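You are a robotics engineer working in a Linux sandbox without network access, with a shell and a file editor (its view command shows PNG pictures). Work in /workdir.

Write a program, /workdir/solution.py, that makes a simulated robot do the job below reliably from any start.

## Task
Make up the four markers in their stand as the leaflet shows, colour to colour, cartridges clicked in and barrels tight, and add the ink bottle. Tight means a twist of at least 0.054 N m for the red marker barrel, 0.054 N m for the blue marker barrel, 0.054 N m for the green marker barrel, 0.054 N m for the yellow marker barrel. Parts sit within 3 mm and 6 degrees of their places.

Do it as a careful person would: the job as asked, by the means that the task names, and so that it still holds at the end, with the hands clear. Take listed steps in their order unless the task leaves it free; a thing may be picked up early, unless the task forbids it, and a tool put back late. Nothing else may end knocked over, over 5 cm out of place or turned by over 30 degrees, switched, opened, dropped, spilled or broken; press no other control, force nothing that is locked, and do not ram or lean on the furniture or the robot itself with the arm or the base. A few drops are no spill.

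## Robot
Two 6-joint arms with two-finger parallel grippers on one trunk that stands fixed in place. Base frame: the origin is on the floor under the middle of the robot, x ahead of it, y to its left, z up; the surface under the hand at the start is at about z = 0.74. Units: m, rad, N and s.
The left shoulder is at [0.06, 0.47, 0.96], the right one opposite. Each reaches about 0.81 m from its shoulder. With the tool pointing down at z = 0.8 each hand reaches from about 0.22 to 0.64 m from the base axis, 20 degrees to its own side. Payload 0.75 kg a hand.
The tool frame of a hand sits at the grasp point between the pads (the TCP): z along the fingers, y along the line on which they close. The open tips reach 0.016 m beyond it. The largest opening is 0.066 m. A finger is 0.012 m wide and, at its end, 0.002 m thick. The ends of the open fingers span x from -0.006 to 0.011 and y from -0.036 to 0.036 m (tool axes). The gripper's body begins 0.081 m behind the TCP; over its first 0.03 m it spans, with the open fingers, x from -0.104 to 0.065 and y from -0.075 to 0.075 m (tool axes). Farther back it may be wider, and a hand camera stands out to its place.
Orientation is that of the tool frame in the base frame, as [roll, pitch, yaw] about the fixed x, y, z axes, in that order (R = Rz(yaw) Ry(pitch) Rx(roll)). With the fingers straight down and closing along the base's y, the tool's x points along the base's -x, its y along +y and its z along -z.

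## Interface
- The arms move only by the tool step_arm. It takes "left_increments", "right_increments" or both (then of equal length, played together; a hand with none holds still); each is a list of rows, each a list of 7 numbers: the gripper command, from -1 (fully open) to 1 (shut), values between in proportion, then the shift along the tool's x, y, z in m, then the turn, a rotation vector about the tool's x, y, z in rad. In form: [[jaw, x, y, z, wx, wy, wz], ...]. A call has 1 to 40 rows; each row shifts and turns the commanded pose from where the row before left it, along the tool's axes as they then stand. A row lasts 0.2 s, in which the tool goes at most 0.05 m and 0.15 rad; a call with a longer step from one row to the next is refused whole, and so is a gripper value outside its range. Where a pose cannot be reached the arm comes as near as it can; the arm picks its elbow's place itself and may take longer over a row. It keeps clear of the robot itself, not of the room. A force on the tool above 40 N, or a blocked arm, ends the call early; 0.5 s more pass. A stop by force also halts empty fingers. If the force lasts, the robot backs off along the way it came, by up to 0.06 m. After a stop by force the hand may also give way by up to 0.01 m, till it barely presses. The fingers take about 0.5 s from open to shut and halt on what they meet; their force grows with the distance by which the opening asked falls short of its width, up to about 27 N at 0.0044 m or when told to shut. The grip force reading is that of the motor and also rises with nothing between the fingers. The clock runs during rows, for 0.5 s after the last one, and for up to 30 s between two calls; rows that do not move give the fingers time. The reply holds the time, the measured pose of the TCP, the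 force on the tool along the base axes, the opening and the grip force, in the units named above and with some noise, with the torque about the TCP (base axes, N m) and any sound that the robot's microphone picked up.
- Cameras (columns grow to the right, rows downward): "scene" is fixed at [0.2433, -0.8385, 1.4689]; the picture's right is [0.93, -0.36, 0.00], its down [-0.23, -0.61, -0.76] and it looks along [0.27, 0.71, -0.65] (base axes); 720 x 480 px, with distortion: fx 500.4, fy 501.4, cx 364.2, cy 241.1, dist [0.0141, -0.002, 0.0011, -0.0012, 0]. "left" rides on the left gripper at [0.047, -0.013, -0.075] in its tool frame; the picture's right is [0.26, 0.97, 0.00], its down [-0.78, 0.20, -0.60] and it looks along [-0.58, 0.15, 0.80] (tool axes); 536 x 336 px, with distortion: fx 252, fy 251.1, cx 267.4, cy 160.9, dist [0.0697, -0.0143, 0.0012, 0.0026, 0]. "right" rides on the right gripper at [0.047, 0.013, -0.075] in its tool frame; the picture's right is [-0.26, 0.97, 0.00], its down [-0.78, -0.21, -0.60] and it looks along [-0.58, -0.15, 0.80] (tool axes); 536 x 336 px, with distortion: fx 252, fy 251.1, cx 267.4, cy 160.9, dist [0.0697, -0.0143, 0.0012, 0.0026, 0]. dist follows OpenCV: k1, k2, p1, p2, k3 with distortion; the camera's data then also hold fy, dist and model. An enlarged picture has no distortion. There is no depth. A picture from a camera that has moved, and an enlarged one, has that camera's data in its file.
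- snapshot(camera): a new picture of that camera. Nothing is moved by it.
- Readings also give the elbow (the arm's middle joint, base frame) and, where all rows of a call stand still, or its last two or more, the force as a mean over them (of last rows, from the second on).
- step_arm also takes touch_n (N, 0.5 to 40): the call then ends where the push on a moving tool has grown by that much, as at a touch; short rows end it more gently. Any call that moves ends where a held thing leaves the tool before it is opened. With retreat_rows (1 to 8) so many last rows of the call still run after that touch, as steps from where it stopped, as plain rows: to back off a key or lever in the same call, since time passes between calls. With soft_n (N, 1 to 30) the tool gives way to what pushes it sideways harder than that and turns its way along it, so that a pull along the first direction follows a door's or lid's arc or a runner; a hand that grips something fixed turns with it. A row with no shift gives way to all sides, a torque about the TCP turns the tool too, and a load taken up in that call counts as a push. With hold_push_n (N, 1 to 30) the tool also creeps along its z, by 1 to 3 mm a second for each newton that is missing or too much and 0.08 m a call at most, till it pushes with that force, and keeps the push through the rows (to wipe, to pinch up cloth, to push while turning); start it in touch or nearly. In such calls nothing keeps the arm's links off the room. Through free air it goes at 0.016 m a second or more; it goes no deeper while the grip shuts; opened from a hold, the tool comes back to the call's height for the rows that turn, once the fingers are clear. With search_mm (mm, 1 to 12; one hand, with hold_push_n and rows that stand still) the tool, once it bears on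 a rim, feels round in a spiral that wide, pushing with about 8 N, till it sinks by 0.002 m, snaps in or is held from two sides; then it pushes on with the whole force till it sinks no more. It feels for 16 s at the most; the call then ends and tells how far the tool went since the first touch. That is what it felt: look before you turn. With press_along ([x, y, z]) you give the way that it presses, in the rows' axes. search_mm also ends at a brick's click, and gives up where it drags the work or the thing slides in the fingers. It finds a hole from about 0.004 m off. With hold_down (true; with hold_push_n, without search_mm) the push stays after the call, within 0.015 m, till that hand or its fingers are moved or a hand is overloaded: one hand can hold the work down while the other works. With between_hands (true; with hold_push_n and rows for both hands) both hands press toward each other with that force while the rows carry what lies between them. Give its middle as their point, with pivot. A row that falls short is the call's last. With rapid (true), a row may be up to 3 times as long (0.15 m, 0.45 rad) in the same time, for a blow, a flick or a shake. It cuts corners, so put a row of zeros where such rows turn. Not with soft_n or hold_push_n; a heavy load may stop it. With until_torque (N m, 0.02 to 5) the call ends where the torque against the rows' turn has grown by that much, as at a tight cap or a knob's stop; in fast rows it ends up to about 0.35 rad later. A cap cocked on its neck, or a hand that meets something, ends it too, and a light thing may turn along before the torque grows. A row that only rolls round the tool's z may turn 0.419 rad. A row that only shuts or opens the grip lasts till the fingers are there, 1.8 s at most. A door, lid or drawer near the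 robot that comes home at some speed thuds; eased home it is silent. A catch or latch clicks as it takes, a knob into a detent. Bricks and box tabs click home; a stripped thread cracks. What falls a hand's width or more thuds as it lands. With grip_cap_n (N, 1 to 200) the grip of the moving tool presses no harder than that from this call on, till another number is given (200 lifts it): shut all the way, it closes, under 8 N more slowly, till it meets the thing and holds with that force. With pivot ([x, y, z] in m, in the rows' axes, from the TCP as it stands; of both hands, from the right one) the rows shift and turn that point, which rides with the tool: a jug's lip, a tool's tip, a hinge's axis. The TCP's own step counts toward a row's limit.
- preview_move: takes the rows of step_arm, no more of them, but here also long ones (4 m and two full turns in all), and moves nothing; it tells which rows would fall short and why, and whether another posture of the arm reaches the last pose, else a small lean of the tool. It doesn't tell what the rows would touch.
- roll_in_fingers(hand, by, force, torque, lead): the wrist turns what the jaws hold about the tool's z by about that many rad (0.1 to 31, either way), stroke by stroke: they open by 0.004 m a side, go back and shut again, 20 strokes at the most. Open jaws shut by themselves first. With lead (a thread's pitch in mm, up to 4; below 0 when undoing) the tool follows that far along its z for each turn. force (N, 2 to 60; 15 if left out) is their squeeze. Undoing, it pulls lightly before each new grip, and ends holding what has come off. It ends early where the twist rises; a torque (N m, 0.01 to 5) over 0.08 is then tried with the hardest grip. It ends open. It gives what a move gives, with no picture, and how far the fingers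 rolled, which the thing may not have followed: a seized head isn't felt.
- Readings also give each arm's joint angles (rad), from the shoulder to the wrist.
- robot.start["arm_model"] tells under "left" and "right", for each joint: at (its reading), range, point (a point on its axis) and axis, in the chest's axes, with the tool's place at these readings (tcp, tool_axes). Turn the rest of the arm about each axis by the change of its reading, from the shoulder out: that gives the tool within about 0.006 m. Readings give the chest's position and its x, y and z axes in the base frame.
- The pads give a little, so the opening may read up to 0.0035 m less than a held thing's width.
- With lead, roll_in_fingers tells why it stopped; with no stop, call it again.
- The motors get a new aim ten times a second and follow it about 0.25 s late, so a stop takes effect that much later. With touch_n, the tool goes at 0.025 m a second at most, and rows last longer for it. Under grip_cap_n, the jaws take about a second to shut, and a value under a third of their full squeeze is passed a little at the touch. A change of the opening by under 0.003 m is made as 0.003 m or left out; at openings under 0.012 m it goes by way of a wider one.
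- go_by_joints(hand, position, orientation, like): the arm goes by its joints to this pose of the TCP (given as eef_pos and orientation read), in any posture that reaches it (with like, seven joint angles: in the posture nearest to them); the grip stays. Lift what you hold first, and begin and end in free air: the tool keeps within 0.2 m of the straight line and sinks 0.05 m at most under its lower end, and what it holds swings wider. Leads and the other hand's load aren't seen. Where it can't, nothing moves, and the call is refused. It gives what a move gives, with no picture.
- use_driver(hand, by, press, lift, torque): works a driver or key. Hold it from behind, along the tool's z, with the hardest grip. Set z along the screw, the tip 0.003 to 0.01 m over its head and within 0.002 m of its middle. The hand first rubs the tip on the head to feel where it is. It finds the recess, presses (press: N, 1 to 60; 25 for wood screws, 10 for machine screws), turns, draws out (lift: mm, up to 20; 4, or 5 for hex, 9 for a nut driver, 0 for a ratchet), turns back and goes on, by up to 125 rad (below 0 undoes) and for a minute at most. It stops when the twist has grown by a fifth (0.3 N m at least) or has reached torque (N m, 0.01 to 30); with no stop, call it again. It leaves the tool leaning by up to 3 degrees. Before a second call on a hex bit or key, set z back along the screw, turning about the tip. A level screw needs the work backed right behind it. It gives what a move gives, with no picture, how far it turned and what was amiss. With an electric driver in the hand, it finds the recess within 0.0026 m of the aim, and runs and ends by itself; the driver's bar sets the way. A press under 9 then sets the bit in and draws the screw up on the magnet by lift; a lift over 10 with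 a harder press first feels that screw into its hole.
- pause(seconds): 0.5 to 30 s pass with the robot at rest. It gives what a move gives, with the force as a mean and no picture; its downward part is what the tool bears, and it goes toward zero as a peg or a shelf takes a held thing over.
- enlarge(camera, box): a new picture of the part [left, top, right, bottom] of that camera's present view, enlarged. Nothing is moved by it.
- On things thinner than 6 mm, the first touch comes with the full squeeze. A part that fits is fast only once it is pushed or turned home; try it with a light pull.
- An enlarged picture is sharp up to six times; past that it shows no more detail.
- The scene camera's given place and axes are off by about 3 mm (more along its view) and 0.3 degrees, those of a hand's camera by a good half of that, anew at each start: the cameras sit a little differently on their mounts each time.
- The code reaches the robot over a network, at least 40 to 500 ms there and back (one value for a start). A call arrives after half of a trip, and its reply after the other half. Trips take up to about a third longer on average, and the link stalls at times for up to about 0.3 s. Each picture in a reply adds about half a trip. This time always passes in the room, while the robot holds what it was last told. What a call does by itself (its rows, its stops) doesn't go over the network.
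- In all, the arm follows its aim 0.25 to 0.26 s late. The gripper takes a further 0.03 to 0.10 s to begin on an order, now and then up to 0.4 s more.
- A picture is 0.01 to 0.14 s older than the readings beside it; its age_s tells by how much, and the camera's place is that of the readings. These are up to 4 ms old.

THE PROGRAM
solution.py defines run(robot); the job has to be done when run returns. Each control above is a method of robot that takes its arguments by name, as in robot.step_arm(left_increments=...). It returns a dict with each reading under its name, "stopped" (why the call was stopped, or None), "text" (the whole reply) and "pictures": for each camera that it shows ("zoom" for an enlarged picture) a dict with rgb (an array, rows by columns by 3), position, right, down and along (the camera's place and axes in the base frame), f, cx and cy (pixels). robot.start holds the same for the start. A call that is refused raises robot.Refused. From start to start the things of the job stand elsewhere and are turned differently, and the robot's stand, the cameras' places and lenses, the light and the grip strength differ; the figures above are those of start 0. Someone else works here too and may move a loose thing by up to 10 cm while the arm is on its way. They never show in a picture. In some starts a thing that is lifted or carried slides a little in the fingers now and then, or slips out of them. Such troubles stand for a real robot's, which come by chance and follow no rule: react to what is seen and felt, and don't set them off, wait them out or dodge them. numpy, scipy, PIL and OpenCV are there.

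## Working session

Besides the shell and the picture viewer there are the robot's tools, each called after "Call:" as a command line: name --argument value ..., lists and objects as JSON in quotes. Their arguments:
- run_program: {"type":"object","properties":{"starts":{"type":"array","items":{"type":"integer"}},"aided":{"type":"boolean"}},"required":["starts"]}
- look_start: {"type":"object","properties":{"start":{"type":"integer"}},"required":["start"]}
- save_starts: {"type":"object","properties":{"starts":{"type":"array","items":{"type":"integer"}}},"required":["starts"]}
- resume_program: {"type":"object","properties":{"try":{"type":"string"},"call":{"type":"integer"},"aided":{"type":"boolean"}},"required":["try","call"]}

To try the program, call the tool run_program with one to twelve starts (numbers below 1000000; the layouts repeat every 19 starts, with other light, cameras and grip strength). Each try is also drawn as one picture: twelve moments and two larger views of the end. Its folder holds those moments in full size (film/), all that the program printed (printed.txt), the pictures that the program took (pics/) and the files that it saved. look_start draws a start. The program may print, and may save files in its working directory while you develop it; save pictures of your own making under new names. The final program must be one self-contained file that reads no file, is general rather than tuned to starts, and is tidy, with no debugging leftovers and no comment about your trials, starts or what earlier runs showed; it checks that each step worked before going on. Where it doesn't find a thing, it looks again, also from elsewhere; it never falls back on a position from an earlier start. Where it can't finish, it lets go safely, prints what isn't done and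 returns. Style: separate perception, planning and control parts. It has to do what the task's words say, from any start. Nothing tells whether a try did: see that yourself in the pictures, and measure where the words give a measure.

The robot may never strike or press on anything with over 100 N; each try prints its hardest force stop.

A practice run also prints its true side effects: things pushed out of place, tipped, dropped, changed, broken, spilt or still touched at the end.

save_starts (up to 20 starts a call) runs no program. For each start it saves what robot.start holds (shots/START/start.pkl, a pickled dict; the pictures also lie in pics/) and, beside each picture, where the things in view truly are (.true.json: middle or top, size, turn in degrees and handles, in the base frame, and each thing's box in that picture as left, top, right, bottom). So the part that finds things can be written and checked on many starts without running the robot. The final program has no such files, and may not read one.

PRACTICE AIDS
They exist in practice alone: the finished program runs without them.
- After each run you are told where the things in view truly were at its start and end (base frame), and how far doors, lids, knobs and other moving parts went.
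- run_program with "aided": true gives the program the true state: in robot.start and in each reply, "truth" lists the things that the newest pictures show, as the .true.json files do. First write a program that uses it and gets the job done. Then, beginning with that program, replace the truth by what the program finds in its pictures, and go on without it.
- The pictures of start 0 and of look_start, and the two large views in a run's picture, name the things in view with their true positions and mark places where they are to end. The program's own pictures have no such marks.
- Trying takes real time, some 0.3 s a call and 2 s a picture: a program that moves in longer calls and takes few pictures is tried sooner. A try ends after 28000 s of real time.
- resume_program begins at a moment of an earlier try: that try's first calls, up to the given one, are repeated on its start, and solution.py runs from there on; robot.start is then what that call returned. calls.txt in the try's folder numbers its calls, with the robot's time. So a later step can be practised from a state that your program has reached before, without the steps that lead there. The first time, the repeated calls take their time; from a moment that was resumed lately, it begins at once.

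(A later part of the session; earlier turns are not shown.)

```bash
cd /workdir; cat src/h_hand.py
```

```text
# ======================================================================
# Control: an arm at work in the scene, looking, taking and putting
# ======================================================================

GENTLE_GRIP, FULL_GRIP = 5, 200
SUNK = {NIB: 0.031, CARTRIDGE: 0.010, BARREL: 0.0, BOTTLE: 0.013}   # the height up to which a seated part is hidden
# How far over its seat, beside it and aslant a part may appear: once it is fitted, and when it has only been put in.
FITTED = (0.003, 0.0035, 0.08)
PUT_IN = {NIB: FITTED, CARTRIDGE: (0.004, 0.006, 0.15), BARREL: (0.014, 0.008, 0.2), BOTTLE: FITTED}
PROBES = np.vstack([np.zeros((2, 3)), 0.001 * ring(3), 0.0015 * ring(3, math.pi / 3)])   # where to try for a hole
SCREWING_PAD = np.array([0.0012, 0.0, 0.013])   # nearly on the wrist's axis, yet well within the pads
WRIST_SWEEP = 2.7
TIGHT, TIGHT_ENOUGH = 0.22, 0.17   # N m at the wrist's motor, which also has up to 0.11 N m of friction to overcome


class Hand:
    """An arm with its camera in the scene. `held` is the part in its fingers, `grasp` that part's pose in the tool."""

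    def __init__(self, arm, scene):
        self.arm, self.kin, self.scene = arm, arm.kin, scene
        self.side = float(np.sign(arm.kin.shoulder[1]))
        self.held = self.grasp = self.partner = None
        self.fumbles = 0   # setbacks with the present grasp

    # ---- getting about

    def points(self):
        points = hand_points(self.arm.opening)
        return points if self.held is None else np.vstack([points, apply(self.grasp, self.held.shape.hull())])

    def go(self, goal):
        """Go through free air to a tool pose or to joint angles."""
        q = self.kin.inverse(goal) if goal.ndim == 2 else goal
        others = arm_points(self.partner.kin, self.partner.arm.joints, self.partner.points())
        stations = None if q is None else route(self.kin, self.scene, self.arm.joints, q, self.points(), others)
        if stations is None:
            raise Trouble(f"no free way for the {self.arm.name} arm")
        self.arm.swing(*stations)

    def rest_joints(self):
        return self.kin.inverse(pose(pointing(0.0), [0.3, self.side * 0.55, 1.0]))

    def parked(self):
        return effort(self.rest_joints(), self.arm.joints) < 0.25

    def park(self):
        if not self.parked():
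            self.go(self.rest_joints())

    def withdraw(self, distance):
        self.arm.glide(backed(self.arm.tool, distance), 0.01)

    def retreat(self):
        """Get into free air from wherever the hand is: empty fingers back off, a held part is lifted."""
        arm = self.arm
        self.still_holds()
        arm.relax()
        if not self.held and arm.jaw == 1 and arm.opening > 0.004:
            self.let_go()
        for distance in (0.06, 0.04, 0.02):
            goal = raised(arm.tool, distance) if self.held else backed(arm.tool, distance)
            if self.kin.inverse(goal) is not None:
                arm.glide(goal, 0.008)
                return

    # ---- looking

    def best_lookout(self, poses, points):
        """Of some tool poses, the free one that shows the most of some points; earlier ones win a tie."""
        hand, scores = self.points(), []
        for rank, T in enumerate(poses):
            free = self.kin.inverse(T, 0.03) is not None and self.scene.clearance(apply(T, hand)) > 0.012
            scores.append(in_sight(self.arm.blank_view(T), points) - 0.01 * rank if free else -math.inf)
        if max(scores) < 0:
            raise Trouble("no free place to look from")
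        return poses[int(np.argmax(scores))]

    def look_at(self, target, distance=0.28, unlike=(), slant=0.0):
        """A picture of a place from the handiest viewpoint at about a slant that isn't near any in `unlike`."""
        if not self.held and self.arm.jaw > -1:
            self.arm.grip(FULL_OPENING)
        options = viewpoints(self.kin, self.arm.mount, self.scene, target, [distance, 1.3 * distance], self.points())
        if not options:
            return None
        here = self.arm.joints

        def cost(q):
            eye = (self.kin.forward(q) @ self.arm.mount)[:3, 3]
            likeness_of_views = sum(max(0.0, 1 - norm(eye - view.frame[:3, 3]) / 0.15) for view in unlike)
            off_slant = abs(angle_between(eye - target, EZ) - slant)
            return effort(q, here) + 8 * norm(eye - target) + 3 * likeness_of_views + 3 * off_slant

        self.go(min(options, key=cost))
        view = self.arm.look()
        return hiding(view, [(self.held.shape, view.tool @ self.grasp)]) if self.held else view

    def sightings(self, count=7):
        """See the stand from very different postures; the same pictures show the camera's seat and its white."""
        arm, views = self.arm, []
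        options = viewpoints(self.kin, arm.mount, self.scene, self.scene.stand[:3, 3], (0.23, 0.3, 0.38), self.points())
        for q in varied_tour(options, arm.joints, count) if options else []:
            self.go(q)
            views.append(arm.look())
        if views:
            arm.mount, arm.white = camera_mount(views, arm.given_mount), np.median([view.white for view in views], 0)
        for view in views:
            arm.corrected(view).white = arm.white
            dbg("calib", view, None, None)
        return views, [Sighting(self.kin, view, fit) for view in views for fit in [find_stand(view)] if fit]

    def stand_in(self, view, slack=0.004, if_shown=False):
        """The stand's exact pose in a picture, where it has to be about where it was; the scene learns of it."""
        scene = self.scene
        things = [(part.shape, part.T) for part in scene.things() if part.in_stand]
        things += [(self.held.shape, view.tool @ self.grasp)] if self.held else []
        reach = slack * view.focal[0] / norm(view.frame[:3, 3] - scene.stand[:3, 3])
        fit = fit_outline([hiding(view, things)], lambda eye: stand_outline(eye, scene.filled()), scene.stand,
                          [slack, slack, 0.002, 0.008, 0.008, 5 * slack], (2 * reach + 4, reach + 3, 4, 3, 2))
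        dbg("stand", view, fit, scene.stand)
        if if_shown and fit.tried < 40:
            return scene.stand
        if fit.support < 0.55 or fit.count < 15:
            raise Trouble("the stand isn't where it was")
        scene.put_stand(fit.T)
        return fit.T

    def view_stand(self, tool):
        """See the stand from a little above and behind a tool pose, with the hand turned much as it is there."""
        ahead = unit((tool @ self.arm.mount)[:3, 2] * [1, 1, 0])
        poses = [pose(rot(np.cross(EZ, ahead) * dip) @ tool[:3, :3], tool[:3, 3] + EZ * up - ahead * back)
                 for dip in (0.0, 0.3, 0.6) for up in (0.03, 0.05, 0.015) for back in (0.0, 0.04, 0.08, 0.12)]
        marks = apply(self.scene.stand, [[x, y, 0] for x in np.linspace(-0.12, 0.12, 7) for y in (-0.035, 0.0, 0.035)])
        best = self.best_lookout(poses, marks)
        if in_sight(self.arm.blank_view(best), marks) > 0.15:
            self.go(best)
            view = self.arm.look()
        else:
            view = self.look_at(self.scene.stand[:3, 3], 0.24)
        if view is None:
            raise Trouble("no free place to look from")
        self.stand_in(view, 0.006)
        return view

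    def still_holds(self):
        """Whether a part is between the fingers; one that has slipped out is to be looked for under them."""
        if self.held and self.arm.opening < 0.004:
            self.held.last_seen, self.held = apply(self.arm.tool, PAD), None
        return self.held is not None

    def check_held(self):
        """See how the held part sits in the fingers."""
        part, arm = self.held, self.arm
        if not self.still_holds():
            raise Trouble(f"the {part.name} isn't in the fingers")
        view = arm.look(apply(arm.tool @ self.grasp, part.shape.hull(0.01)), 4.0)
        fit = find_held(view, part.shape, part.colour, self.grasp)
        dbg("held", view, fit, view.tool @ self.grasp, part)
        grasp = inv(view.tool) @ fit.T
        if fit.support > 0.55:
            self.grasp = grasp
        elif fit.support < 0.25 or norm(grasp[:3, 3] - self.grasp[:3, 3]) > 0.003:
            raise Trouble(f"the {part.name} isn't held as it should be")

    def inspect(self, part, tool):
        """Look closely at a loose part and its neighbours, with the hand turned as it will take it.

        Returns whether the part is about as it was thought to be.
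        """
        arm, scene = self.arm, self.scene
        around = apply(part.T, part.shape.hull(0.008))
        offsets = [(x, 0.0, -back) for back in (0.06, 0.09, 0.13) for x in (0.02, 0.0, 0.04)]
        self.go(self.best_lookout([tool @ shift(*offset) for offset in offsets], around))
        view = arm.look(apply(part.T, part.shape.hull(0.03)), 3.0)
        fits = [refit_part(view, part.shape, part.colour, part.T, (0.005, 0.003, 0.08), 0.005)]
        if fits[0].support < 0.85:
            fits += find_parts(view, part.shape, part.colour, scene.floor, lambda point: norm(point - part.middle) < 0.1)
        fit = max(fits, key=lambda fit: fit.support * fit.count ** 0.25)
        dbg("inspect", view, fit, part.T, part)
        if fit.support < 0.6:
            part.lose()
            raise Trouble(f"the {part.name} isn't where it was")
        as_thought = all(norm(apply(fit.T, end) - apply(part.T, end)) < 0.018 for end in (0 * EZ, part.shape.length * EZ))
        scene.rest(part, fit.T, close=as_thought)
        for other in scene.things():
            if other is not part and not other.in_stand and norm(other.middle - part.middle) < 0.08:
                fit = fit_part([view], other.shape, other.colour, other.T, (0.004, 0.001, 0.02), 0.005)
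                if fit.support > 0.6 and fit.count > 20:
                    scene.rest(other, fit.T)
        scene.add_collars(find_collars(view, scene.on_board))
        return as_thought

    # ---- taking and letting go

    def take(self, part, pick):
        """Close in along the fingers, pinch the part and lift it."""
        arm, tool = self.arm, pick.tool
        arm.grip(pick.opening)
        self.go(backed(tool, 0.04))
        arm.glide(backed(tool, 0.02), 0.01)
        arm.settle(backed(tool, 0.02), PAD)
        sheathed = part.shape is CARTRIDGE and part.upright
        if sheathed:   # come to it from below, so that no joint has to reverse while it is drawn out of its collar
            arm.glide(raised(tool, -0.005), 0.006)
            arm.glide(tool, 0.006)
            arm.settle(tool, PAD, 0.001, 0.004, 0.04, free=False)
        else:
            arm.glide(raised(tool, 0.007), 0.006)
            arm.lower(tool, PAD)
        gap = arm.gap_to(tool, PAD)[:3]
        dbg("take", arm, tool)
        if norm(gap) > (0.006 if sheathed else 0.004):
            raise Trouble(f"the fingers didn't get to the {part.name}")
        arm.grip(0.0, 2, grip_cap_n=GENTLE_GRIP if pick.leave is not None else FULL_GRIP)
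        dbg("shut", arm, tool)
        self.held, self.grasp, self.fumbles = part, inv(arm.tool) @ part.T, 0
        if part.upright and part.shape in (CARTRIDGE, BARREL) and self.scene.on_board(part.middle):
            self.scene.add_collars([pose(p=part.T[:3, 3])])   # its collar or peg stays behind
        part.lose()
        up = raised(arm.tool, GRIPS[part.shape][3])
        arm.glide(up, 0.006)
        dbg("lifted", arm, up)

    def receive(self):
        """Take over the part that the other hand holds."""
        giver, arm, part = self.partner, self.arm, self.partner.held
        for _ in range(3):   # the part may shift in the fingers on the way
            given = giver.grasp
            way = best_handover(giver.kin, self.kin, self.scene, part, given)
            if way is None:
                raise Trouble(f"the {part.name} can't be handed over as it is held")
            giver.go(way[1])
            giver.check_held()
            change = untwist(inv(given) @ giver.grasp)
            if norm(change[:3]) < 0.003 and norm(change[3:]) < 0.14:
                break
        T, grasp = giver.arm.tool @ giver.grasp, way[2]
        arm.grip(2 * part.shape.radius + MEETING_SLACK)
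        self.go(backed(T @ inv(grasp), 0.08))
        for back in (0.04, 0.022):
            arm.glide(backed(T @ inv(grasp), back), 0.01)
            view = arm.look(apply(T, part.shape.hull(0.008)), 4.0)
            view.hidden = np.maximum(view.hidden, finger_mask(view, giver.arm.tool, giver.arm.opening))
            fit = find_offered(view, part.shape, part.colour, T)
            dbg("meet", view, fit, T, part)
            if fit.support > 0.5:
                T = fit.T
        tool = T @ inv(grasp)
        arm.settle(backed(tool, 0.02), PAD, vertical=0.0015)
        arm.glide(tool, 0.006)
        if norm(arm.settle(tool, PAD, 0.001, 0.001, 0.04, free=False)) < 0.004:
            arm.grip(0.0, 2, grip_cap_n=FULL_GRIP)
        dbg("received", arm, tool)
        if not 0.004 < arm.opening < 2 * part.shape.radius + 0.004:
            raise Trouble(f"the {arm.name} hand didn't get hold of the {part.name}")
        self.held, self.grasp, self.fumbles = part, inv(arm.tool) @ T, 0
        giver.let_go()
        giver.withdraw(0.07)
        self.check_held()

    def put_down(self, T):
        """Leave the held part on the table or a board."""
        part, arm, tool = self.held, self.arm, raised(T, 0.0007) @ inv(self.grasp)
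        self.go(raised(tool, 0.03))
        arm.glide(raised(tool, 0.008), 0.006)
        arm.lower(tool, PAD, 0.002, 0.009)
        left = arm.tool @ self.grasp
        self.let_go()
        self.scene.rest(part, left)
        self.withdraw(0.03)

    def let_go(self, slack=0.01):
        self.arm.grip(self.arm.opening + slack, 3)
        self.held = None

    # ---- sliding the stand

    def shove(self, stroke):
        arm, (start, touch, end) = self.arm, stroke.tools(stroke.R)
        arm.grip(0.0, grip_cap_n=GENTLE_GRIP)
        self.go(raised(start, 0.05))
        over = raised(start, STAND_TOP + 0.008 - stroke.start[2])
        arm.glide(over, 0.008)
        arm.settle(over, FINGERTIP, 0.0015, turn=0.04)
        arm.glide(start, 0.005)
        dbg("down", arm, start)
        arm.drag(end, FINGERTIP, 4.0 if stroke.in_hole else 0.0)
        self.scene.put_stand(stroke.stand)
        free = pose(p=start[:3, 3] - touch[:3, 3]) @ arm.tool
        arm.glide(free, 0.008)
        arm.glide(raised(free, 0.06), 0.01)

    # ---- putting a part into the stand

    def approach_seat(self):
        """Bring the held part to over its seat. Returns its pose when seated, in the stand's frame."""
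        part, scene = self.held, self.scene
        seating = best_seating(self.kin, scene, part, self.grasp)
        if seating is None:
            raise Trouble(f"the {part.name} can't be put in as it is held")
        place = inv(scene.stand) @ seating[1] @ self.grasp
        self.view_stand(raised(seating[1], HOVER[part.shape]))
        self.go(raised(scene.stand @ place, HOVER[part.shape] + RUN_UP) @ inv(self.grasp))
        return place

    def align(self, place):
        """See the held part, start downward and see the stand. Returns the tool's pose with the part seated."""
        self.check_held()
        height = (self.arm.tool @ self.grasp)[2, 3] - (self.scene.stand @ place)[2, 3]
        self.arm.glide(raised(self.scene.stand @ place, height - RUN_UP) @ inv(self.grasp), 0.005)
        return self.stand_in(self.arm.look(), 0.003, if_shown=True) @ place @ inv(self.grasp)

    def probe(self, seated):
        """Steer the held part down toward a pose. Returns whether it got past the rim that it has to clear."""
        arm, shape = self.arm, self.held.shape
        foot = apply(self.grasp, EZ * (NIB_POINT if shape is NIB else 0.0))
        if -arm.gap_to(seated, foot)[2] > RIM[shape] + 0.02:
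            arm.glide(raised(seated, RIM[shape] + 0.013), 0.005)
        past = arm.lower(raised(seated, PAST_RIM[shape]), foot, RIM[shape] - PAST_RIM[shape] - 0.002, 0.012)
        dbg("probe", arm, seated, foot)
        return "snap" in arm.link.heard or (past and norm(arm.gap_to(seated, foot)[:2]) < 0.006)

    def insert(self):
        """Put the held part into its seat, feeling for the way in, and let go of it."""
        part, arm, place = self.held, self.arm, self.approach_seat()
        arm.link.heard = ""
        for aside in PROBES:
            seated = self.align(place)
            if self.probe(pose(p=aside) @ seated) and self.still_holds():
                break
            arm.glide(raised(seated, 0.018 - arm.gap_to(seated, PAD)[2]), 0.005)
        else:
            part.misses.append(seated[:3, :3])
            raise Trouble(f"the {part.name} didn't go in")
        if part.shape is BARREL:   # on to the nib's neck, from where turning takes it on; lifting would raise the nib too
            arm.glide(raised(seated, 0.022), 0.005)
            arm.lower(raised(seated, 0.005), self.grasp[:3, 3], 0.002, 0.009)
            dbg("neck", arm, seated, self.grasp[:3, 3])
        part.clicked = "snap" in arm.link.heard
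        arm.relax()
        self.let_go()
        self.scene.put_in(part)
        self.withdraw(0.05)

    def fit_seated(self, part):
        """A part's pose at its seat, by an enlarged picture from where the hand is."""
        scene, shape, seat = self.scene, part.shape, self.scene.seat(part)
        view = self.arm.look(apply(seat, shape.hull(0.03)), 3.0)
        eye = view.frame[:3, 3]
        view = hiding(view, [(other.shape, other.T) for other in scene.things() if other.colour != part.colour
                             and other.in_stand and norm(other.T[:2, 3] - eye[:2]) < norm(seat[:2, 3] - eye[:2])])
        guesses = [raised(turned(seat, roll), up) for up in (0.0, 0.005, 0.011)
                   for roll in np.radians([0, 30] if shape is NIB else [0])]
        guesses += [seat @ pose(rot(0.16 * way), EZ * 0.003) for way in ring(4) if shape is BOTTLE]
        rim = seat[2, 3] + SUNK[shape]
        fits = [fit_part([view], shape, part.colour, T, (0.0015, 0.003, 0.1), 0.004, (rim - T[2, 3], 1.0))
                for T in guesses]
        fit = max(fits, key=lambda fit: fit.support - 0.1 * fit.rms)
        dbg("seat", view, fit, seat, part)
        return fit

    def check_seat(self, part, leeway, at_hand=True):
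        """See, from more places if need be, that a part is in its seat. If it isn't, the scene learns so."""
        scene, views, sightings = self.scene, [], []
        for attempt in range(3 if at_hand else 4):
            if at_hand and attempt == 0:
                views.append(self.view_stand(raised(self.arm.tool, -0.02)))
            else:
                view = self.look_at(apply(scene.stand, [scene.socket(part) / 2, 0.0, 0.03]), 0.24, views, 0.9)
                if view is None:
                    break
                self.stand_in(view, 0.006)
                views.append(view)
            fit = self.fit_seated(part)
            if fit.support > 0.45 and fit.count >= 15:
                sightings.append((fit.support * fit.count, fit.T, scene.misplacement(part, fit.T)))
                if fit.count >= 45 and np.all(sightings[-1][2] < leeway):
                    return
        if not sightings:
            part.lose()
            raise Trouble(f"the {part.name} doesn't show in its seat")
        _, seen, misplacement = best_of(sightings)
        if np.any(misplacement > leeway):
            part.done = False
            if np.any(misplacement > PUT_IN[part.shape]):
                part.T, part.in_stand = seen, False
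            raise Trouble(f"the {part.name} isn't down in its seat")

    # ---- fastening a part that is in its seat

    def come_down_on(self, part, height, pad, wrist=None):
        """Bring the open fingers round the top of a seated part, along its axis. Returns the tool's pose there."""
        arm, scene, here = self.arm, self.scene, self.arm.joints
        options = picks(self.kin, scene, part, 0, height)
        if not options:
            raise Trouble(f"the {part.name} is out of reach")
        pick = max(options, key=lambda pick: pick.merit - effort(self.kin.inverse(pick.tool), here))
        spin = 0.0 if wrist is None else wrist - self.kin.sense * self.kin.inverse(pick.tool)[5]
        place = inv(scene.stand) @ turned(pick.tool @ pose(p=PAD), spin) @ pose(p=-pad)
        arm.grip(pick.width + 0.012)
        self.view_stand(raised(scene.stand @ place, 0.02))
        tool = scene.stand @ place
        self.go(backed(tool, 0.04))
        arm.glide(backed(tool, 0.022), 0.008)
        arm.settle(backed(tool, 0.022), pad)
        arm.glide(tool, 0.006)
        arm.settle(tool, pad, free=False)
        dbg("above", arm, tool)
        return tool

    def close_on(self, part):
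        self.arm.grip(0.0, 2, grip_cap_n=FULL_GRIP)
        if abs(self.arm.opening - 2 * part.shape.radius + 0.0012) > 0.003:
            raise Trouble(f"the fingers didn't close on the {part.name}")

    def click_in(self, part):
        """Press a cartridge into its nib, harder and harder, until it is heard to snap."""
        arm = self.arm
        tool = self.come_down_on(part, 0.054, PAD)
        self.close_on(part)
        arm.link.heard = ""
        for force in (6, 10, 14, 18, 22, 26):
            arm.push(-EZ * force, PAD, 3, 2)
            dbg(f"push {force}", arm, tool)
            if "snap" in arm.link.heard or arm.tool[2, 3] < tool[2, 3] - 0.012:
                break
        part.clicked = "snap" in arm.link.heard
        arm.relax()
        self.let_go()
        self.withdraw(0.05)
        if not part.clicked:
            raise Trouble(f"the {part.name} didn't click")

    def tightened(self):
        """Twist on in small steps; whether what the fingers hold stands up to the full twist, or to all they can give."""
        felt = [0.0]
        for _ in range(14):
            self.arm.roll(0.012, 0.1, 3)
            felt.append(self.arm.twist_felt())
            dbg("twist", round(felt[-1], 3))
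            if np.mean(felt[-2:]) > TIGHT:
                return True
        return np.mean(felt[-6:]) > TIGHT_ENOUGH

    def screw_on(self, part):
        """Turn a barrel stroke by stroke until it is tight."""
        arm, sense, tight = self.arm, self.kin.sense, False
        tool = self.come_down_on(part, 0.068, SCREWING_PAD, -WRIST_SWEEP)
        for _ in range(8):
            self.close_on(part)
            arm.push(-EZ * 2.0, SCREWING_PAD)
            while not tight and sense * arm.joints[5] < WRIST_SWEEP - 0.2:
                ran = arm.roll(WRIST_SWEEP - sense * arm.joints[5], 0.1, until_torque=0.12)
                dbg("rolled", arm, tool);dbg("twist", round(arm.twist_felt(), 3))
                tight = (not ran or arm.twist_felt() > 0.1) and self.tightened()
                if arm.opening < 0.012:
                    raise Trouble(f"the {part.name} slipped from the fingers")
            arm.relax()
            self.let_go()
            if tight:
                break
            arm.roll(-WRIST_SWEEP - sense * arm.joints[5], 0.14)
            arm.settle(tool, SCREWING_PAD, 0.001, turn=0.05, free=False)
        dbg("screwed", _, tight)
        self.withdraw(0.05)
        if not tight:
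            raise Trouble(f"the {part.name} didn't get tight")
```

```bash
cd /workdir; cat src/i_job.py
```

```text
# ======================================================================
# The job
# ======================================================================

UPRIGHT_REACH, BOTTLE_REACH, LEANING_REACH = 0.58, 0.68, 0.725   # from a shoulder, as the fingers lean more and more
SETBACKS = 7   # per part, before it is given up


class Job:
    """The left hand fetches nibs and cartridges; the right one, which reaches the stand upright, does the rest."""

    def __init__(self, robot):
        self.link, self.scene = Link(robot), Scene()
        chest = np.array(robot.start["chest position"], float)
        self.hands = [Hand(Arm(self.link, name, Kinematics(robot.start["arm_model"][name], chest)), self.scene)
                      for name in ("left", "right")]
        self.left, self.right = self.hands
        self.left.partner, self.right.partner = self.right, self.left
        self.arms = [hand.kin for hand in self.hands]
        self.home, self.current, self.strokes = None, None, 0

    def working(self, hand):
        """A hand, with the other one out of its way."""
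        hand.partner.park()
        return hand

    def hand_of(self, kin):
        return self.working(self.hands[self.arms.index(kin)])

    # ---- finding things

    def scene_view(self):
        view = View(self.link.call("snapshot", camera="scene")["pictures"]["scene"])
        view.white = white_of(view)
        return view

    def look_at(self, target, unlike=()):
        """A picture of a place by the hand that is nearer to it, or else by the other; None if neither can."""
        for hand in sorted(self.hands, key=lambda hand: norm(target - hand.kin.shoulder)):
            view = self.working(hand).look_at(target, unlike=unlike)
            if view:
                return view
        return None

    def locate_stand(self, hand=None):
        """Find the stand, first about where it was and then all over the table."""
        scene, views = self.scene, []
        elsewhere = [np.array([x, y, STAND_TOP]) for x in (0.42, 0.55) for y in (0.0, -0.15, 0.15)]
        for place in [scene.stand[:3, 3]] * 2 + elsewhere:
            view = hand.look_at(place) if hand and not views else self.look_at(place, views)
            fit = view and find_stand(view, scene.filled())
            dbg("locate", view, fit, scene.stand)
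            if fit:
                scene.put_stand(fit.T)
                return
            views += [view] if view else []
            hand = None
        raise Trouble("the stand isn't to be found")

    def calibrate_arms(self):
        """Learn both arms' errors from the stand. Returns the pictures taken."""
        scene = self.scene
        scene.stand = stand_pose([0.5, 0.0, 0.0])
        for hand in self.hands:
            hand.park()
        fit = find_stand(self.scene_view())
        if fit:
            scene.put_stand(fit.T)
        else:
            self.locate_stand()
        for _ in range(3):
            seen = [self.working(hand).sightings() for hand in self.hands]
            if all(len(sightings) >= 4 for _, sightings in seen):
                group = [sighting for _, sightings in seen for sighting in sightings]
                place = calibrate(self.arms, group)
                misfits = [norm(sighting.misfit(place)) for sighting in group]
                dbg("calibrated", place, np.round(misfits, 1))
                if np.percentile(misfits, 80) < 8:
                    scene.put_stand(stand_pose(place))
                    return [hand.arm.corrected(view) for hand, (views, _) in zip(self.hands, seen) for view in views]
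                for kin in self.arms:
                    kin.set_errors(np.zeros(18))
            self.locate_stand()
        raise Trouble("the arms couldn't be calibrated")

    def view_board(self, hand):
        """Pictures that take in the whole of the board on a hand's side."""
        self.working(hand)
        views = [hand.look_at(np.array([0.45, hand.side * y, BOARD_TOP]), 0.36) for y in (0.25, 0.45)]
        return [view for view in views if view]

    def survey_board(self, hand, shapes):
        """Find the board on a hand's side and the parts on it, from lower viewpoints too if some don't show."""
        scene, views, close = self.scene, self.view_board(hand), []
        parts = [part for part in scene.parts.values() if part.shape in shapes]
        fit = find_board(views, hand.side)
        board = fit.T if fit else shift(0.45, hand.side * 0.35, BOARD_TOP)
        for slant in (0.0, 0.6, 0.9):
            for x, y in ((-0.11, -0.06), (-0.11, 0.06), (0.03, 0.06), (0.03, -0.06)):
                close += [view for view in [hand.look_at(apply(board, [x, y, 0.0]), unlike=close, slant=slant)] if view]
            fit = find_board(views + close, hand.side)
            if fit:
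                board, scene.back = fit.T, max(scene.back, fit.T[0, 3] + BOARD_HALF[0] + 0.06)
                scene.put_board(hand.side, board)
            self.take_stock(close[-6:], parts)
            if all(part.T is not None for part in parts):
                break
        for view in views + close: dbg("survey", view, None, None)
        for part in parts:
            part.last_seen = board[:3, 3]
        for view in close:
            scene.add_collars(find_collars(view, scene.on_board))
        return views + close

    def survey(self, earlier):
        """Find the boards, the parts on them and the table's edge."""
        scene = self.scene
        views = earlier + self.survey_board(self.right, (BARREL, BOTTLE)) + self.survey_board(self.left, (NIB, CARTRIDGE))
        front = find_front(views)
        scene.front = front if front else min([board[0, 3] - BOARD_HALF[0] for board in scene.boards.values()], default=0.3)
        scene.unseen, self.home = 0.0, scene.stand
        dbg("front", front, scene.back)

    def take_stock(self, views, parts):
        """Place each of some parts that is missing where the pictures show it best, apart from others of its colour."""
        scene, found = self.scene, []
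        for part in parts:
            if part.T is None:
                rest = [hiding(view, [(other.shape, other.T) for other in scene.alike(part)], 0.004) for view in views]
                found += [(fit, part) for fit in agreed_parts(rest, part.shape, part.colour, scene.floor, scene.in_work_area)]
        for fit, part in sorted(found, key=lambda pair: -pair[0].score):
            middle = apply(fit.T, EZ * part.shape.length / 2)
            crowded = any(norm(other.middle - middle) < 0.03 for other in scene.alike(part))
            if part.T is None and fit.score > (0.45 if crowded else 0.2):
                scene.rest(part, fit.T)
                dbg("stock", part, fit.score)

    def search(self, part):
        """Look for a missing part, first where it last was and then farther and farther from there."""
        scene, views = self.scene, []
        if norm((part.last_seen - scene.seat(part)[:3, 3])[:2]) < 0.03:
            scene.put_in(part)   # it may have dropped into its seat
            with contextlib.suppress(Trouble):
                self.working(self.right).check_seat(part, PUT_IN[part.shape], at_hand=False)
            if part.T is not None:
                return
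        if scene.on_board(part.last_seen):   # the whole board may have been moved
            side = min(scene.boards, key=lambda side: norm(part.last_seen - scene.boards[side][:3, 3]))
            hand = self.left if side > 0 else self.right
            fit = find_board(self.view_board(hand), hand.side)
            dbg("board", fit and place_of(fit.T), place_of(scene.boards[hand.side]))
            if fit and norm(fit.T[:2, 3] - scene.boards[side][:2, 3]) > 0.006:
                scene.put_board(hand.side, fit.T)
        last = np.array([*part.last_seen[:2], BOARD_TOP])
        places = sorted((np.array([x, y, BOARD_TOP]) for x in (scene.front + 0.08, scene.front + 0.25)
                         for y in np.arange(-0.6, 0.61, 0.15)), key=lambda place: norm(place - last))
        for place in [last] + places:
            for _ in range(2):
                view = self.look_at(place, views[-1:])
                views += [view] if view else []
                if view: dbg("search", view, None, None)
            self.take_stock(views[-2:], [part])
            if part.T is not None:
                return
        part.setbacks += 3
        raise Trouble(f"the {part.name} isn't to be found")

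    # ---- the steps

    def slide_stand(self, shortfall, strokes=8):
        """Slide the stand, with whichever hands are free, until a measure of its place is met."""
        scene = self.scene
        for _ in range(strokes):
            if measured(shortfall, scene.stand) <= 0:
                scene.trail = []
                break
            free = [hand.kin for hand in self.hands if not hand.held]
            stroke = next_stroke(scene, free, shortfall) if self.strokes < 40 else None
            if stroke is None:
                break
            self.strokes += 1
            dbg("stroke", stroke)
            hand, before = self.hand_of(stroke.kin), scene.stand
            scene.trail.append(before)
            hand.shove(stroke)
            self.locate_stand(hand)
            if travel(before, scene.stand) < 0.3 * travel(before, stroke.stand):
                scene.failed_strokes.append(stroke.bar(stroke.kin, 0.1))

    def fetch(self, parts):
        """Take up the handiest of some loose parts."""
        self.current, pick = best_move(self.arms, self.scene, parts)
        if pick is None:
            self.current = part = min(parts, key=lambda part: part.setbacks)
            if self.scene.floor(part.middle) < STAND_TOP:   # it may lie too close to the stand for the fingers
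                self.slide_stand(both(closer_than(0.035, part), self.workable(part.shape)), 3)
            part.lose()
            raise Trouble(f"there is no way to take the {part.name}")
        part, hand = self.current, self.hand_of(pick.kin)
        hand.arm.grip(pick.opening)
        if not hand.inspect(part, pick.tool):
            part.setbacks += 0.5
            return
        pick = best_move(self.arms, self.scene, [part])[1]
        if pick is None:
            raise Trouble(f"there is no room to take the {part.name}")
        dbg("pick", part, pick)
        hand = self.hand_of(pick.kin)
        hand.take(part, pick)
        if pick.leave is None:
            hand.check_held()
        else:
            hand.put_down(pick.leave)

    def deliver(self, hand):
        """Bring the part that a hand holds to its seat, by way of the other hand if need be."""
        part = self.current = hand.held
        if best_seating(hand.kin, self.scene, part, hand.grasp) is None:
            self.working(hand).partner.receive()
            hand = hand.partner
        self.working(hand).insert()
        hand.check_seat(part, PUT_IN[part.shape])

    def fasten(self, part):
        self.current = part
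        if part.shape is CARTRIDGE and not part.clicked:
            self.working(self.right).click_in(part)
        elif part.shape is BARREL:
            self.working(self.right).screw_on(part)
            self.right.check_seat(part, FITTED)
        part.done = True
        dbg("done", part)

    def workable(self, shape):
        """A measure of how far places of the stand are from letting the arms fit a kind of part and what follows it."""
        scene, right = self.scene, self.right.kin
        if shape is BOTTLE:
            return within_reach(scene, [scene.parts[BOTTLE, None]], [(right, BOTTLE_REACH)])
        reaches = [(right, UPRIGHT_REACH)] + ([] if shape is BARREL else [(self.left.kin, LEANING_REACH)])
        return within_reach(scene, [scene.parts[BARREL, colour] for colour in COLOURS], reaches)

    def advance(self, parts):
        """Do the next thing toward getting some parts of one kind into the stand."""
        self.slide_stand(self.workable(parts[0].shape))
        holding = [hand for hand in self.hands if hand.held]
        seated = [part for part in parts if part.in_stand]
        missing = [part for part in parts if part.T is None]
        if holding:
            self.deliver(holding[0])
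        elif seated:
            self.fasten(seated[0])
        elif missing:
            self.current = missing[0]
            self.search(missing[0])
        else:
            self.fetch(parts)

    def lay_down(self, hand):
        part = hand.held
        T = best_laying(hand.kin, self.scene, part, hand.grasp)
        if T is None:
            raise Trouble(f"there is no place to leave the {part.name}")
        self.working(hand).put_down(T)
        part.lose()

    def recover(self, trouble):
        """Get both hands into free air and catch up with what has changed."""
        print(f"setback: {trouble}")
        dbg("trouble", trouble)
        if self.current:
            self.current.setbacks += 1
        for hand in sorted(self.hands, key=lambda hand: bool(hand.held)):
            if not hand.parked():
                hand.retreat()
        for hand in self.hands:
            hand.park()
        self.locate_stand()
        for hand in self.hands:
            hand.fumbles += 1
            if hand.held and hand.fumbles > 2:
                self.lay_down(hand)

    def due(self, shape):
        """The parts of a kind that are still to be fitted and can be."""
        under = {CARTRIDGE: NIB, BARREL: CARTRIDGE}.get(shape)
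        return [part for part in self.scene.parts.values() if part.shape is shape and not part.done
                and part.setbacks < SETBACKS and (under is None or self.scene.parts[under, part.colour].done)]

    def attempt(self, step, *arguments):
        """Run a step; after a setback, recover. Returns whether the step went through."""
        self.current = None
        try:
            step(*arguments)
            return True
        except Exception as trouble:   # whatever went wrong, the hands have to get clear
            try:
                self.recover(trouble)
            except Exception as further:
                print(f"setback: {further}")
                dbg("trouble", further)
            return False

    def prepare(self):
        self.survey(self.calibrate_arms())

    def fit_all(self, shape):
        for _ in range(60):
            if not self.due(shape):
                break
            self.attempt(self.advance, self.due(shape))

    def return_stand(self, condition=None):
        """Slide the stand back to where it stood, as far as a further measure of its place allows."""
        for goal in (near_to(self.home, 0.03, 0.3), near_to(self.home), near_to(self.home)):
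            self.attempt(self.slide_stand, both(goal, condition or goal), 3)

    def review(self, part):
        self.current = part
        self.working(self.right).check_seat(part, FITTED, at_hand=False)

    def assemble(self):
        """Fit the parts in the leaflet's order, put the stand back, and make good what a last look finds amiss."""
        for _ in range(2):
            for shape in (NIB, CARTRIDGE, BARREL):
                self.fit_all(shape)
            if self.due(BOTTLE) and measured(self.workable(BOTTLE), self.home) < 0.02:
                self.return_stand(self.workable(BOTTLE))   # the empty recess gives the fingers a hold
            self.fit_all(BOTTLE)
            self.return_stand()
            shown = [part for part in self.scene.parts.values() if part.done and part.shape in (BARREL, BOTTLE)]
            if all([self.attempt(self.review, part) for part in shown]):
                break

    def finish(self):
        """Lay down whatever is still held, get the hands clear and tell what isn't done."""
        for hand in self.hands * 2:
            if hand.still_holds():
                self.attempt(self.lay_down, hand)
        for hand in self.hands:
            self.attempt(hand.park)
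        left_over = [part.name for part in self.scene.parts.values() if not part.done]
        print("not fitted: " + ", ".join(left_over) if left_over else "all parts are fitted")
        if self.home is not None and measured(near_to(self.home), self.scene.stand) > 0.005:
            print("the stand isn't back in its place")


def run(robot):
    job = Job(robot)
    if any(job.attempt(job.prepare) for _ in range(3)):
        job.assemble()
    job.finish()
```

```bash
cd /workdir; cat src/g_control.py; cat tools/b.sh tools/final.py tools/l.sh
```

```text
# ======================================================================
# Control: one arm, with its joints' friction and zero errors made up for
# ======================================================================

STIFFNESS = np.array([43.0, 265.0, 227.0, 10.0, 37.0, 10.0])   # N m per rad
JOINT_STEP = np.array([0.07, 0.07, 0.09, 0.14, 0.14, 0.14])    # rad per row in free air
STEERING = np.array([0.0002] * 3 + [0.006] * 3)   # how exactly small shifts (m) and turns (rad) are to be made,
READINESS = np.array([0.02, 0.008, 0.008, 0.03, 0.03, 0.03])   # and how readily each joint is moved for them
STILL = [0.0] * 6


class Link:
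    """The robot's controls, with the newest readings and the sounds heard kept at hand."""

    def __init__(self, robot):
        self.robot, self.state, self.heard, self.arms = robot, robot.start, "", []

    def call(self, control, **arguments):
        try:
            reply = getattr(self.robot, control)(**arguments)
        except self.robot.Refused as refusal:
            raise Trouble(f"{control} was refused ({refusal})") from refusal
        if "time_s" in reply:
            self.state = reply
        self.heard += str(reply.get("heard") or "")
        return reply


class Arm:
    """Moves one hand. All poses are true ones: the readings, corrected by the arm's calibration."""

    def __init__(self, link, name, kinematics):
        self.link, self.name, self.kin = link, name, kinematics
        self.lens = View(link.state["pictures"][name])
        self.given_mount = inv(self.read_pose()) @ self.lens.frame
        self.mount = self.given_mount
        self.white = None
        self.jaw = -1.0
        self.sense, self.free_excess = np.ones(6), np.zeros(6)
        self.extra_lag = np.zeros((2, 6))   # beyond the usual friction, as learnt: moving backward, moving forward
        self.lose_aim()
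        link.arms.append(self)

    # ---- readings

    def reading(self, key):
        return self.link.state[f"{self.name}_{key}"]

    def read_pose(self):
        return pose(Rotation.from_euler("xyz", self.reading("orientation")).as_matrix(), self.reading("eef_pos"))

    def read_joints(self, read=None):
        """The coarse joint readings, sharpened by the finer reading of the tool's pose."""
        q = np.array(self.reading("joint angles"), float)[[0, 1, 3, 4, 5, 6]]
        model, read = self.kin.nominal(q), self.read_pose() if read is None else read
        scale = np.array([1e4] * 3 + [2e3] * 3)
        gap = np.concatenate([read[:3, 3] - model[:3, 3], rotvec(read[:3, :3] @ model[:3, :3].T)]) * scale
        J = self.kin.jacobian(q, true=False) * scale[:, None]
        return q + np.linalg.solve(J.T @ J + np.eye(6) * 1e6, J.T @ gap)

    @property
    def joints(self):
        return self.read_joints()

    @property
    def tool(self):
        return self.kin.forward(self.joints)

    @property
    def opening(self):
        return float(self.reading("gripper_width"))

    def blank_view(self, tool):
        """What the camera would take in with the tool at a pose."""
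        view = copy.copy(self.lens)
        view.frame = tool @ self.mount
        view.hidden = finger_mask(view, tool, self.opening)
        return view

    def look(self, at=None, zoom=1.0):
        """A picture of the hand's camera, enlarged about the points `at` if they are given."""
        if at is None:
            picture = self.link.call("snapshot", camera=self.name)["pictures"][self.name]
        else:
            whole = self.blank_view(self.tool)
            pixels = whole.pixels(np.reshape(at, (-1, 3)))
            size = whole.size / np.clip(min(zoom, *(whole.size / (np.ptp(pixels, axis=0) + 1e-6))), 1.0, 6.0)
            corner = np.clip((pixels.min(0) + pixels.max(0) - size) / 2, 0, whole.size - size)
            box = [int(value) for value in (*corner, *(corner + size))]
            picture = self.link.call("enlarge", camera=self.name, box=box)["pictures"]["zoom"]
        view = View(picture)
        view.joints = self.read_joints(view.frame @ inv(self.given_mount))
        self.corrected(view)
        view.hidden = finger_mask(view, view.tool, self.opening)
        view.white = white_of(view) if self.white is None else self.white
        return view

    def corrected(self, view):
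        """Place a picture's camera by the arm's present calibration."""
        view.tool = self.kin.forward(view.joints)
        view.frame = view.tool @ self.mount
        return view

    # ---- joint motion

    def friction(self, q):
        """Middle and half width of the band by which each joint's aim leads its reading."""
        load, (backward, forward) = self.kin.shoulder_load(q), self.extra_lag
        middle = np.array([0, -1 - 2.7 * load, -7.5, 0, 0, 0]) / 1000 + (forward + backward) / 2
        half = np.array([2.0, 10 + 1.4 * abs(load), 7.5, 3.2, 4.0, 3.0]) / 1000 + (forward - backward) / 2
        return middle, np.maximum(half, 0.001)

    def learn_friction(self, moved):
        """Correct the friction of the joints that have just moved freely by the lag that they show."""
        q = self.joints
        miss = self.aim - q - self.lead(q, self.sense)
        if self.aim_known and q[2] - self.kin.crank > 0.7 and np.abs(miss).max() < 0.025:
            self.extra_lag[(self.sense > 0).astype(int), np.arange(6)] += 0.2 * np.clip(miss, -0.008, 0.008) * moved

    def lead(self, q, sense):
        middle, half = self.friction(q)
        return middle + half * sense

    def excess(self):
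        """By how much each joint lags behind its aim beyond what its friction explains."""
        middle, half = self.friction(self.joints)
        lag = self.aim - self.joints - middle
        return lag - np.clip(lag, -half, half)

    def astray(self):
        """Whether a hand in free air is so far from its aim that the robot must have another one."""
        miss = self.kin.jacobian(self.joints) @ self.excess()
        return norm(miss[:3]) > 0.012 or norm(miss[3:]) > 0.05

    def strained(self):
        """Whether the joints lag more than they last did in free air, as when the hand bears on something."""
        return bool(np.any(np.abs(self.excess() - self.free_excess) > [0.015, 0.009, 0.009, 0.025, 0.02, 0.03]))

    def send(self, aims, rest=1, **options):
        """Play joint aims as rows, then rest. Returns whether the rows ran to their end."""
        rows, last, planned = [], self.kin.nominal(self.aim), self.aim
        for aim in aims:
            step = untwist(inv(last) @ self.kin.nominal(aim))
            change = np.abs(aim - planned)
            parts = int(max(norm(step[:3]) / 0.046, norm(step[3:]) / 0.142, change.max() / 0.142)) + 1
            for k in range(1, parts + 1):
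                following = self.kin.nominal(planned + (aim - planned) * k / parts)
                rows.append(untwist(inv(last) @ following).tolist())
                last = following
            planned = aim
        rows = [[self.jaw] + row for row in rows + [STILL] * rest]
        for first in range(0, len(rows), 40):
            reply = self.link.call("step_arm", **{f"{self.name}_increments": rows[first:first + 40]}, **options)
            if reply["stopped"] or "out of reach" in reply["text"]:
                for arm in self.link.arms:
                    arm.lose_aim()
                return False
        self.aim = planned
        return True

    def lose_aim(self):
        """After a stop the commanded pose is only known to lie near the measured one."""
        self.aim, self.aim_known = self.read_joints(), False

    def reset_aim(self):
        """In free air, set the commanded pose to a known one where the hand stands."""
        self.sense = np.zeros(6)
        aim = self.read_joints() + self.lead(self.joints, self.sense)
        T = self.kin.nominal(aim)
        self.link.call("go_by_joints", hand=self.name, position=T[:3, 3].tolist(), like=np.insert(aim, 2, 0).tolist(),
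                       orientation=Rotation.from_matrix(T[:3, :3]).as_euler("xyz").tolist())
        self.aim, self.aim_known = aim, True

    def follow(self, path, rest=1, **options):
        """Run through joint angles, each joint's aim leading by its friction."""
        start, sense = self.joints, self.sense
        offset = self.aim - self.read_joints() - self.lead(start, sense)
        aims, anchor, run = [], start, np.zeros(6)
        for q in path:
            step = np.where(np.abs(q - anchor) > 0.0005, q - anchor, 0.0)
            run = np.where(step * sense < 0, 0.0, run) + np.abs(step)
            sense, anchor = np.where(step, np.sign(step), sense), anchor + step
            if self.aim_known:
                offset = offset * np.where((sense != self.sense) | (np.abs(q - start) > 0.03), 0.0, 1.0)
            aims.append(q + self.lead(q, sense) + offset)
        self.sense = sense
        ran = self.send(aims, rest, **options)
        dbg("follow", self, run)
        self.learn_friction(run > 0.02)
        return ran

    def swing(self, *stations):
        """Go through free air by straight lines in the joints' angles."""
        if not self.aim_known or self.astray():
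            self.reset_aim()
        path = [self.joints]
        for q in stations:
            here, count = path[-1], int(np.abs((q - path[-1]) / JOINT_STEP).max()) + 1
            path += [here + (q - here) * k / count for k in range(1, count + 1)]
        if not self.follow(path[1:]):
            raise Trouble(f"the {self.name} arm was stopped on its way")
        if self.astray():
            dbg("astray", self)
            self.reset_aim()
            self.follow([stations[-1]])

    def glide(self, goal, step=0.02, **options):
        """Move the tool along a straight line."""
        return self.follow(self.kin.line(self.tool, goal, step), **options)

    def gap_to(self, goal, point):
        """The shift of a point of the tool and the turn that would bring the tool to a pose."""
        T = self.tool
        return np.concatenate([apply(goal, point) - apply(T, point), rotvec(goal[:3, :3] @ T[:3, :3].T)])

    def nudge(self, gap, point, tolerance):
        """Close a small gap with the joints that serve best. Returns the motion that this should give."""
        q = self.joints
        J = self.kin.jacobian(q, point)
        step = best_nudge(J / tolerance[:, None], gap / tolerance, self.sense, self.friction(q)[1])
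        sense = np.where(step, np.sign(step), self.sense)
        self.send([self.aim + step + 0.8 * (self.lead(q, sense) - self.lead(q, self.sense))])
        self.sense = sense
        return J @ step

    def settle(self, goal, point, sideways=0.0008, vertical=0.003, turn=0.02, tries=3, free=True):
        """Nudge a point of the tool until it is within some tolerances of its goal. Returns the shift that is left.

        Unless the hand is known to be `free`, it gives up on feeling something in its way.
        """
        for attempt in range(tries + 1):
            gap = self.gap_to(goal, point)
            there = norm(gap[:2]) < sideways and abs(gap[2]) < vertical and norm(gap[3:]) < turn
            if free:
                self.free_excess = self.excess()
            if there or attempt == tries or self.strained():
                return gap[:3]
            self.nudge(gap, point, np.array([sideways, sideways, vertical, turn, turn, turn]))

    def lower(self, goal, point, steer_above=0.0, firmness=0.006):
        """Let a point of the tool down in small steps, till it is at its goal or `firmness` short of its aim.

        Below a height over the goal it isn't steered any more, so that a hole can guide it. Returns whether it arrived.
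        """
        owed, gap = 0.0, self.gap_to(goal, point)
        play = np.eye(6)[1] * max(0.0, (self.joints + self.lead(self.joints, 1.0) - self.aim)[1] - 0.004)
        for _ in range(30):
            height = -gap[2]
            if height < 0.0008 or owed > firmness:
                break
            motion = gap * [0.6, 0.6, 0.0, 0.3, 0.3, 0.3] * (height > steer_above)
            motion[2] = -min(0.0012 if norm(motion[:2]) > 0.0007 and owed < 0.004 else 0.0025, height + 0.0005)
            J = self.kin.jacobian(self.joints, point) / STEERING[:, None]
            step, play = np.linalg.solve(J.T @ J + np.diag(READINESS ** -2), J.T @ (motion / STEERING)) + play, 0.0
            self.sense = np.where(np.abs(step) > 0.0005, np.sign(step), self.sense)
            self.send([self.aim + step])
            gap = self.gap_to(goal, point)
            owed = max(0.0, owed - motion[2] - height - gap[2])
            dbg("lower", self, goal, point)
        return -gap[2] < 0.0008

    def push(self, force, point, steps=4, rest=1):
        """Bear on what the tool touches at a point with a force, by aiming each joint beyond where it stands."""
        q = self.joints
        torque = self.kin.jacobian(q, point)[:3].T @ force
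        self.sense = np.where(np.abs(torque) > 0.002 * STIFFNESS, np.sign(torque), 0.0)
        goal = q + self.lead(q, self.sense) + torque / STIFFNESS
        return self.send([self.aim + (goal - self.aim) * (k + 1) / steps for k in range(steps)], rest)

    def drag(self, goal, point, press):
        """Take a point of the tool along a straight line against a drag, learning on the way what force that takes."""
        force, last, path = -EZ * press, self.joints, self.kin.line(self.tool, goal, 0.01)
        for q in path + path[-1:]:
            self.sense = np.where(np.abs(q - last) > 0.0005, np.sign(q - last), self.sense)
            J = self.kin.jacobian(q, point)[:3]
            aim, last = q + self.lead(q, self.sense) + J.T @ force / STIFFNESS, q
            if not self.send([(self.aim + aim) / 2, aim], 0) or norm(force) > 22:
                break
            gap = apply(self.kin.forward(q), point) - apply(self.tool, point)
            force[:2] += np.clip(0.6 * np.linalg.solve((J / STIFFNESS @ J.T)[:2, :2], gap[:2]), -4, 4)
        dbg("drag", self, goal);dbg("force", force)
        self.relax()
        self.aim_known = False

    def roll(self, angle, step, rest=1, **options):
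        """Turn the last joint alone, clockwise as seen along the fingers. Returns whether it went all the way."""
        aim, count = self.aim + np.eye(6)[5] * self.kin.sense * angle, int(abs(angle) / step) + 1
        self.sense[5] = np.sign(self.kin.sense * angle)
        return self.send([self.aim + (aim - self.aim) * (k + 1) / count for k in range(count)], rest, **options)

    def twist_felt(self):
        """The torque that the last joint's motor gives, clockwise as seen along the fingers."""
        return -float(np.array(self.reading("ft_torque")) @ self.read_pose()[:3, 2])

    def relax(self, steps=3):
        """Take the strain out of the joints, leaving the hand where it is."""
        return self.push(np.zeros(3), PAD, steps)

    def grip(self, opening, rest=1, **options):
        self.jaw = float(np.clip(1 - 2 * opening / FULL_OPENING, -1, 1))
        return self.send([], rest, **options)


def best_nudge(J, gap, sense, band):
    """The joint steps that close a gap best, given that each joint moved, and more so one reversed, lands unsurely."""
    best, lowest = np.zeros(6), math.inf
    for used in itertools.product((False, True), repeat=6):
        used = np.array(used)
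        if used.any():
            step = np.zeros(6)
            step[used] = np.linalg.solve(J[:, used].T @ J[:, used] + np.eye(used.sum()) * 400, J[:, used].T @ gap)
            unsure = used * (0.0015 + 0.2 * band * (step * sense < 0))
            cost = np.sum((J @ step - gap) ** 2) + np.sum((J * unsure) ** 2)
            if cost < lowest:
                best, lowest = step, cost
    return best
#!/bin/bash
cd /workdir; cat src/[a-z]_*.py "$@" > solution.py
import glob,re,ast
s=''.join(open(f).read() for f in sorted(glob.glob('/workdir/src/[a-z]_*.py')))
s=''.join(l for l in s.splitlines(True) if not re.match(r'\s*((for|if) [^:]*: )?dbg\(',l))
assert 'dbg' not in s
s=re.sub(r'\n{4,}','\n\n\n',s).rstrip()+'\n'
ast.parse(s);open('/workdir/solution.py','w').write(s)
print(len(s.splitlines()),'lines; long:',[i+1 for i,l in enumerate(s.splitlines()) if len(l)>125])
#!/bin/bash
# l.sh run from to : log lines with call numbers in a range
f=$(ls -d /workdir/runs/$1* | head -1)/log.txt
grep -v "it has an f\| said \|since the first touch\|SAVED" $f | awk -v a=${2:-0} -v b=${3:-99999} '{n=($1=="TROUBLE"||$1=="!"||$1=="?")?$2:$1; if(n>=a&&n<=b) print}' | sed 's/  */ /g; s/, /,/g' | cut -c1-${W:-170}
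```

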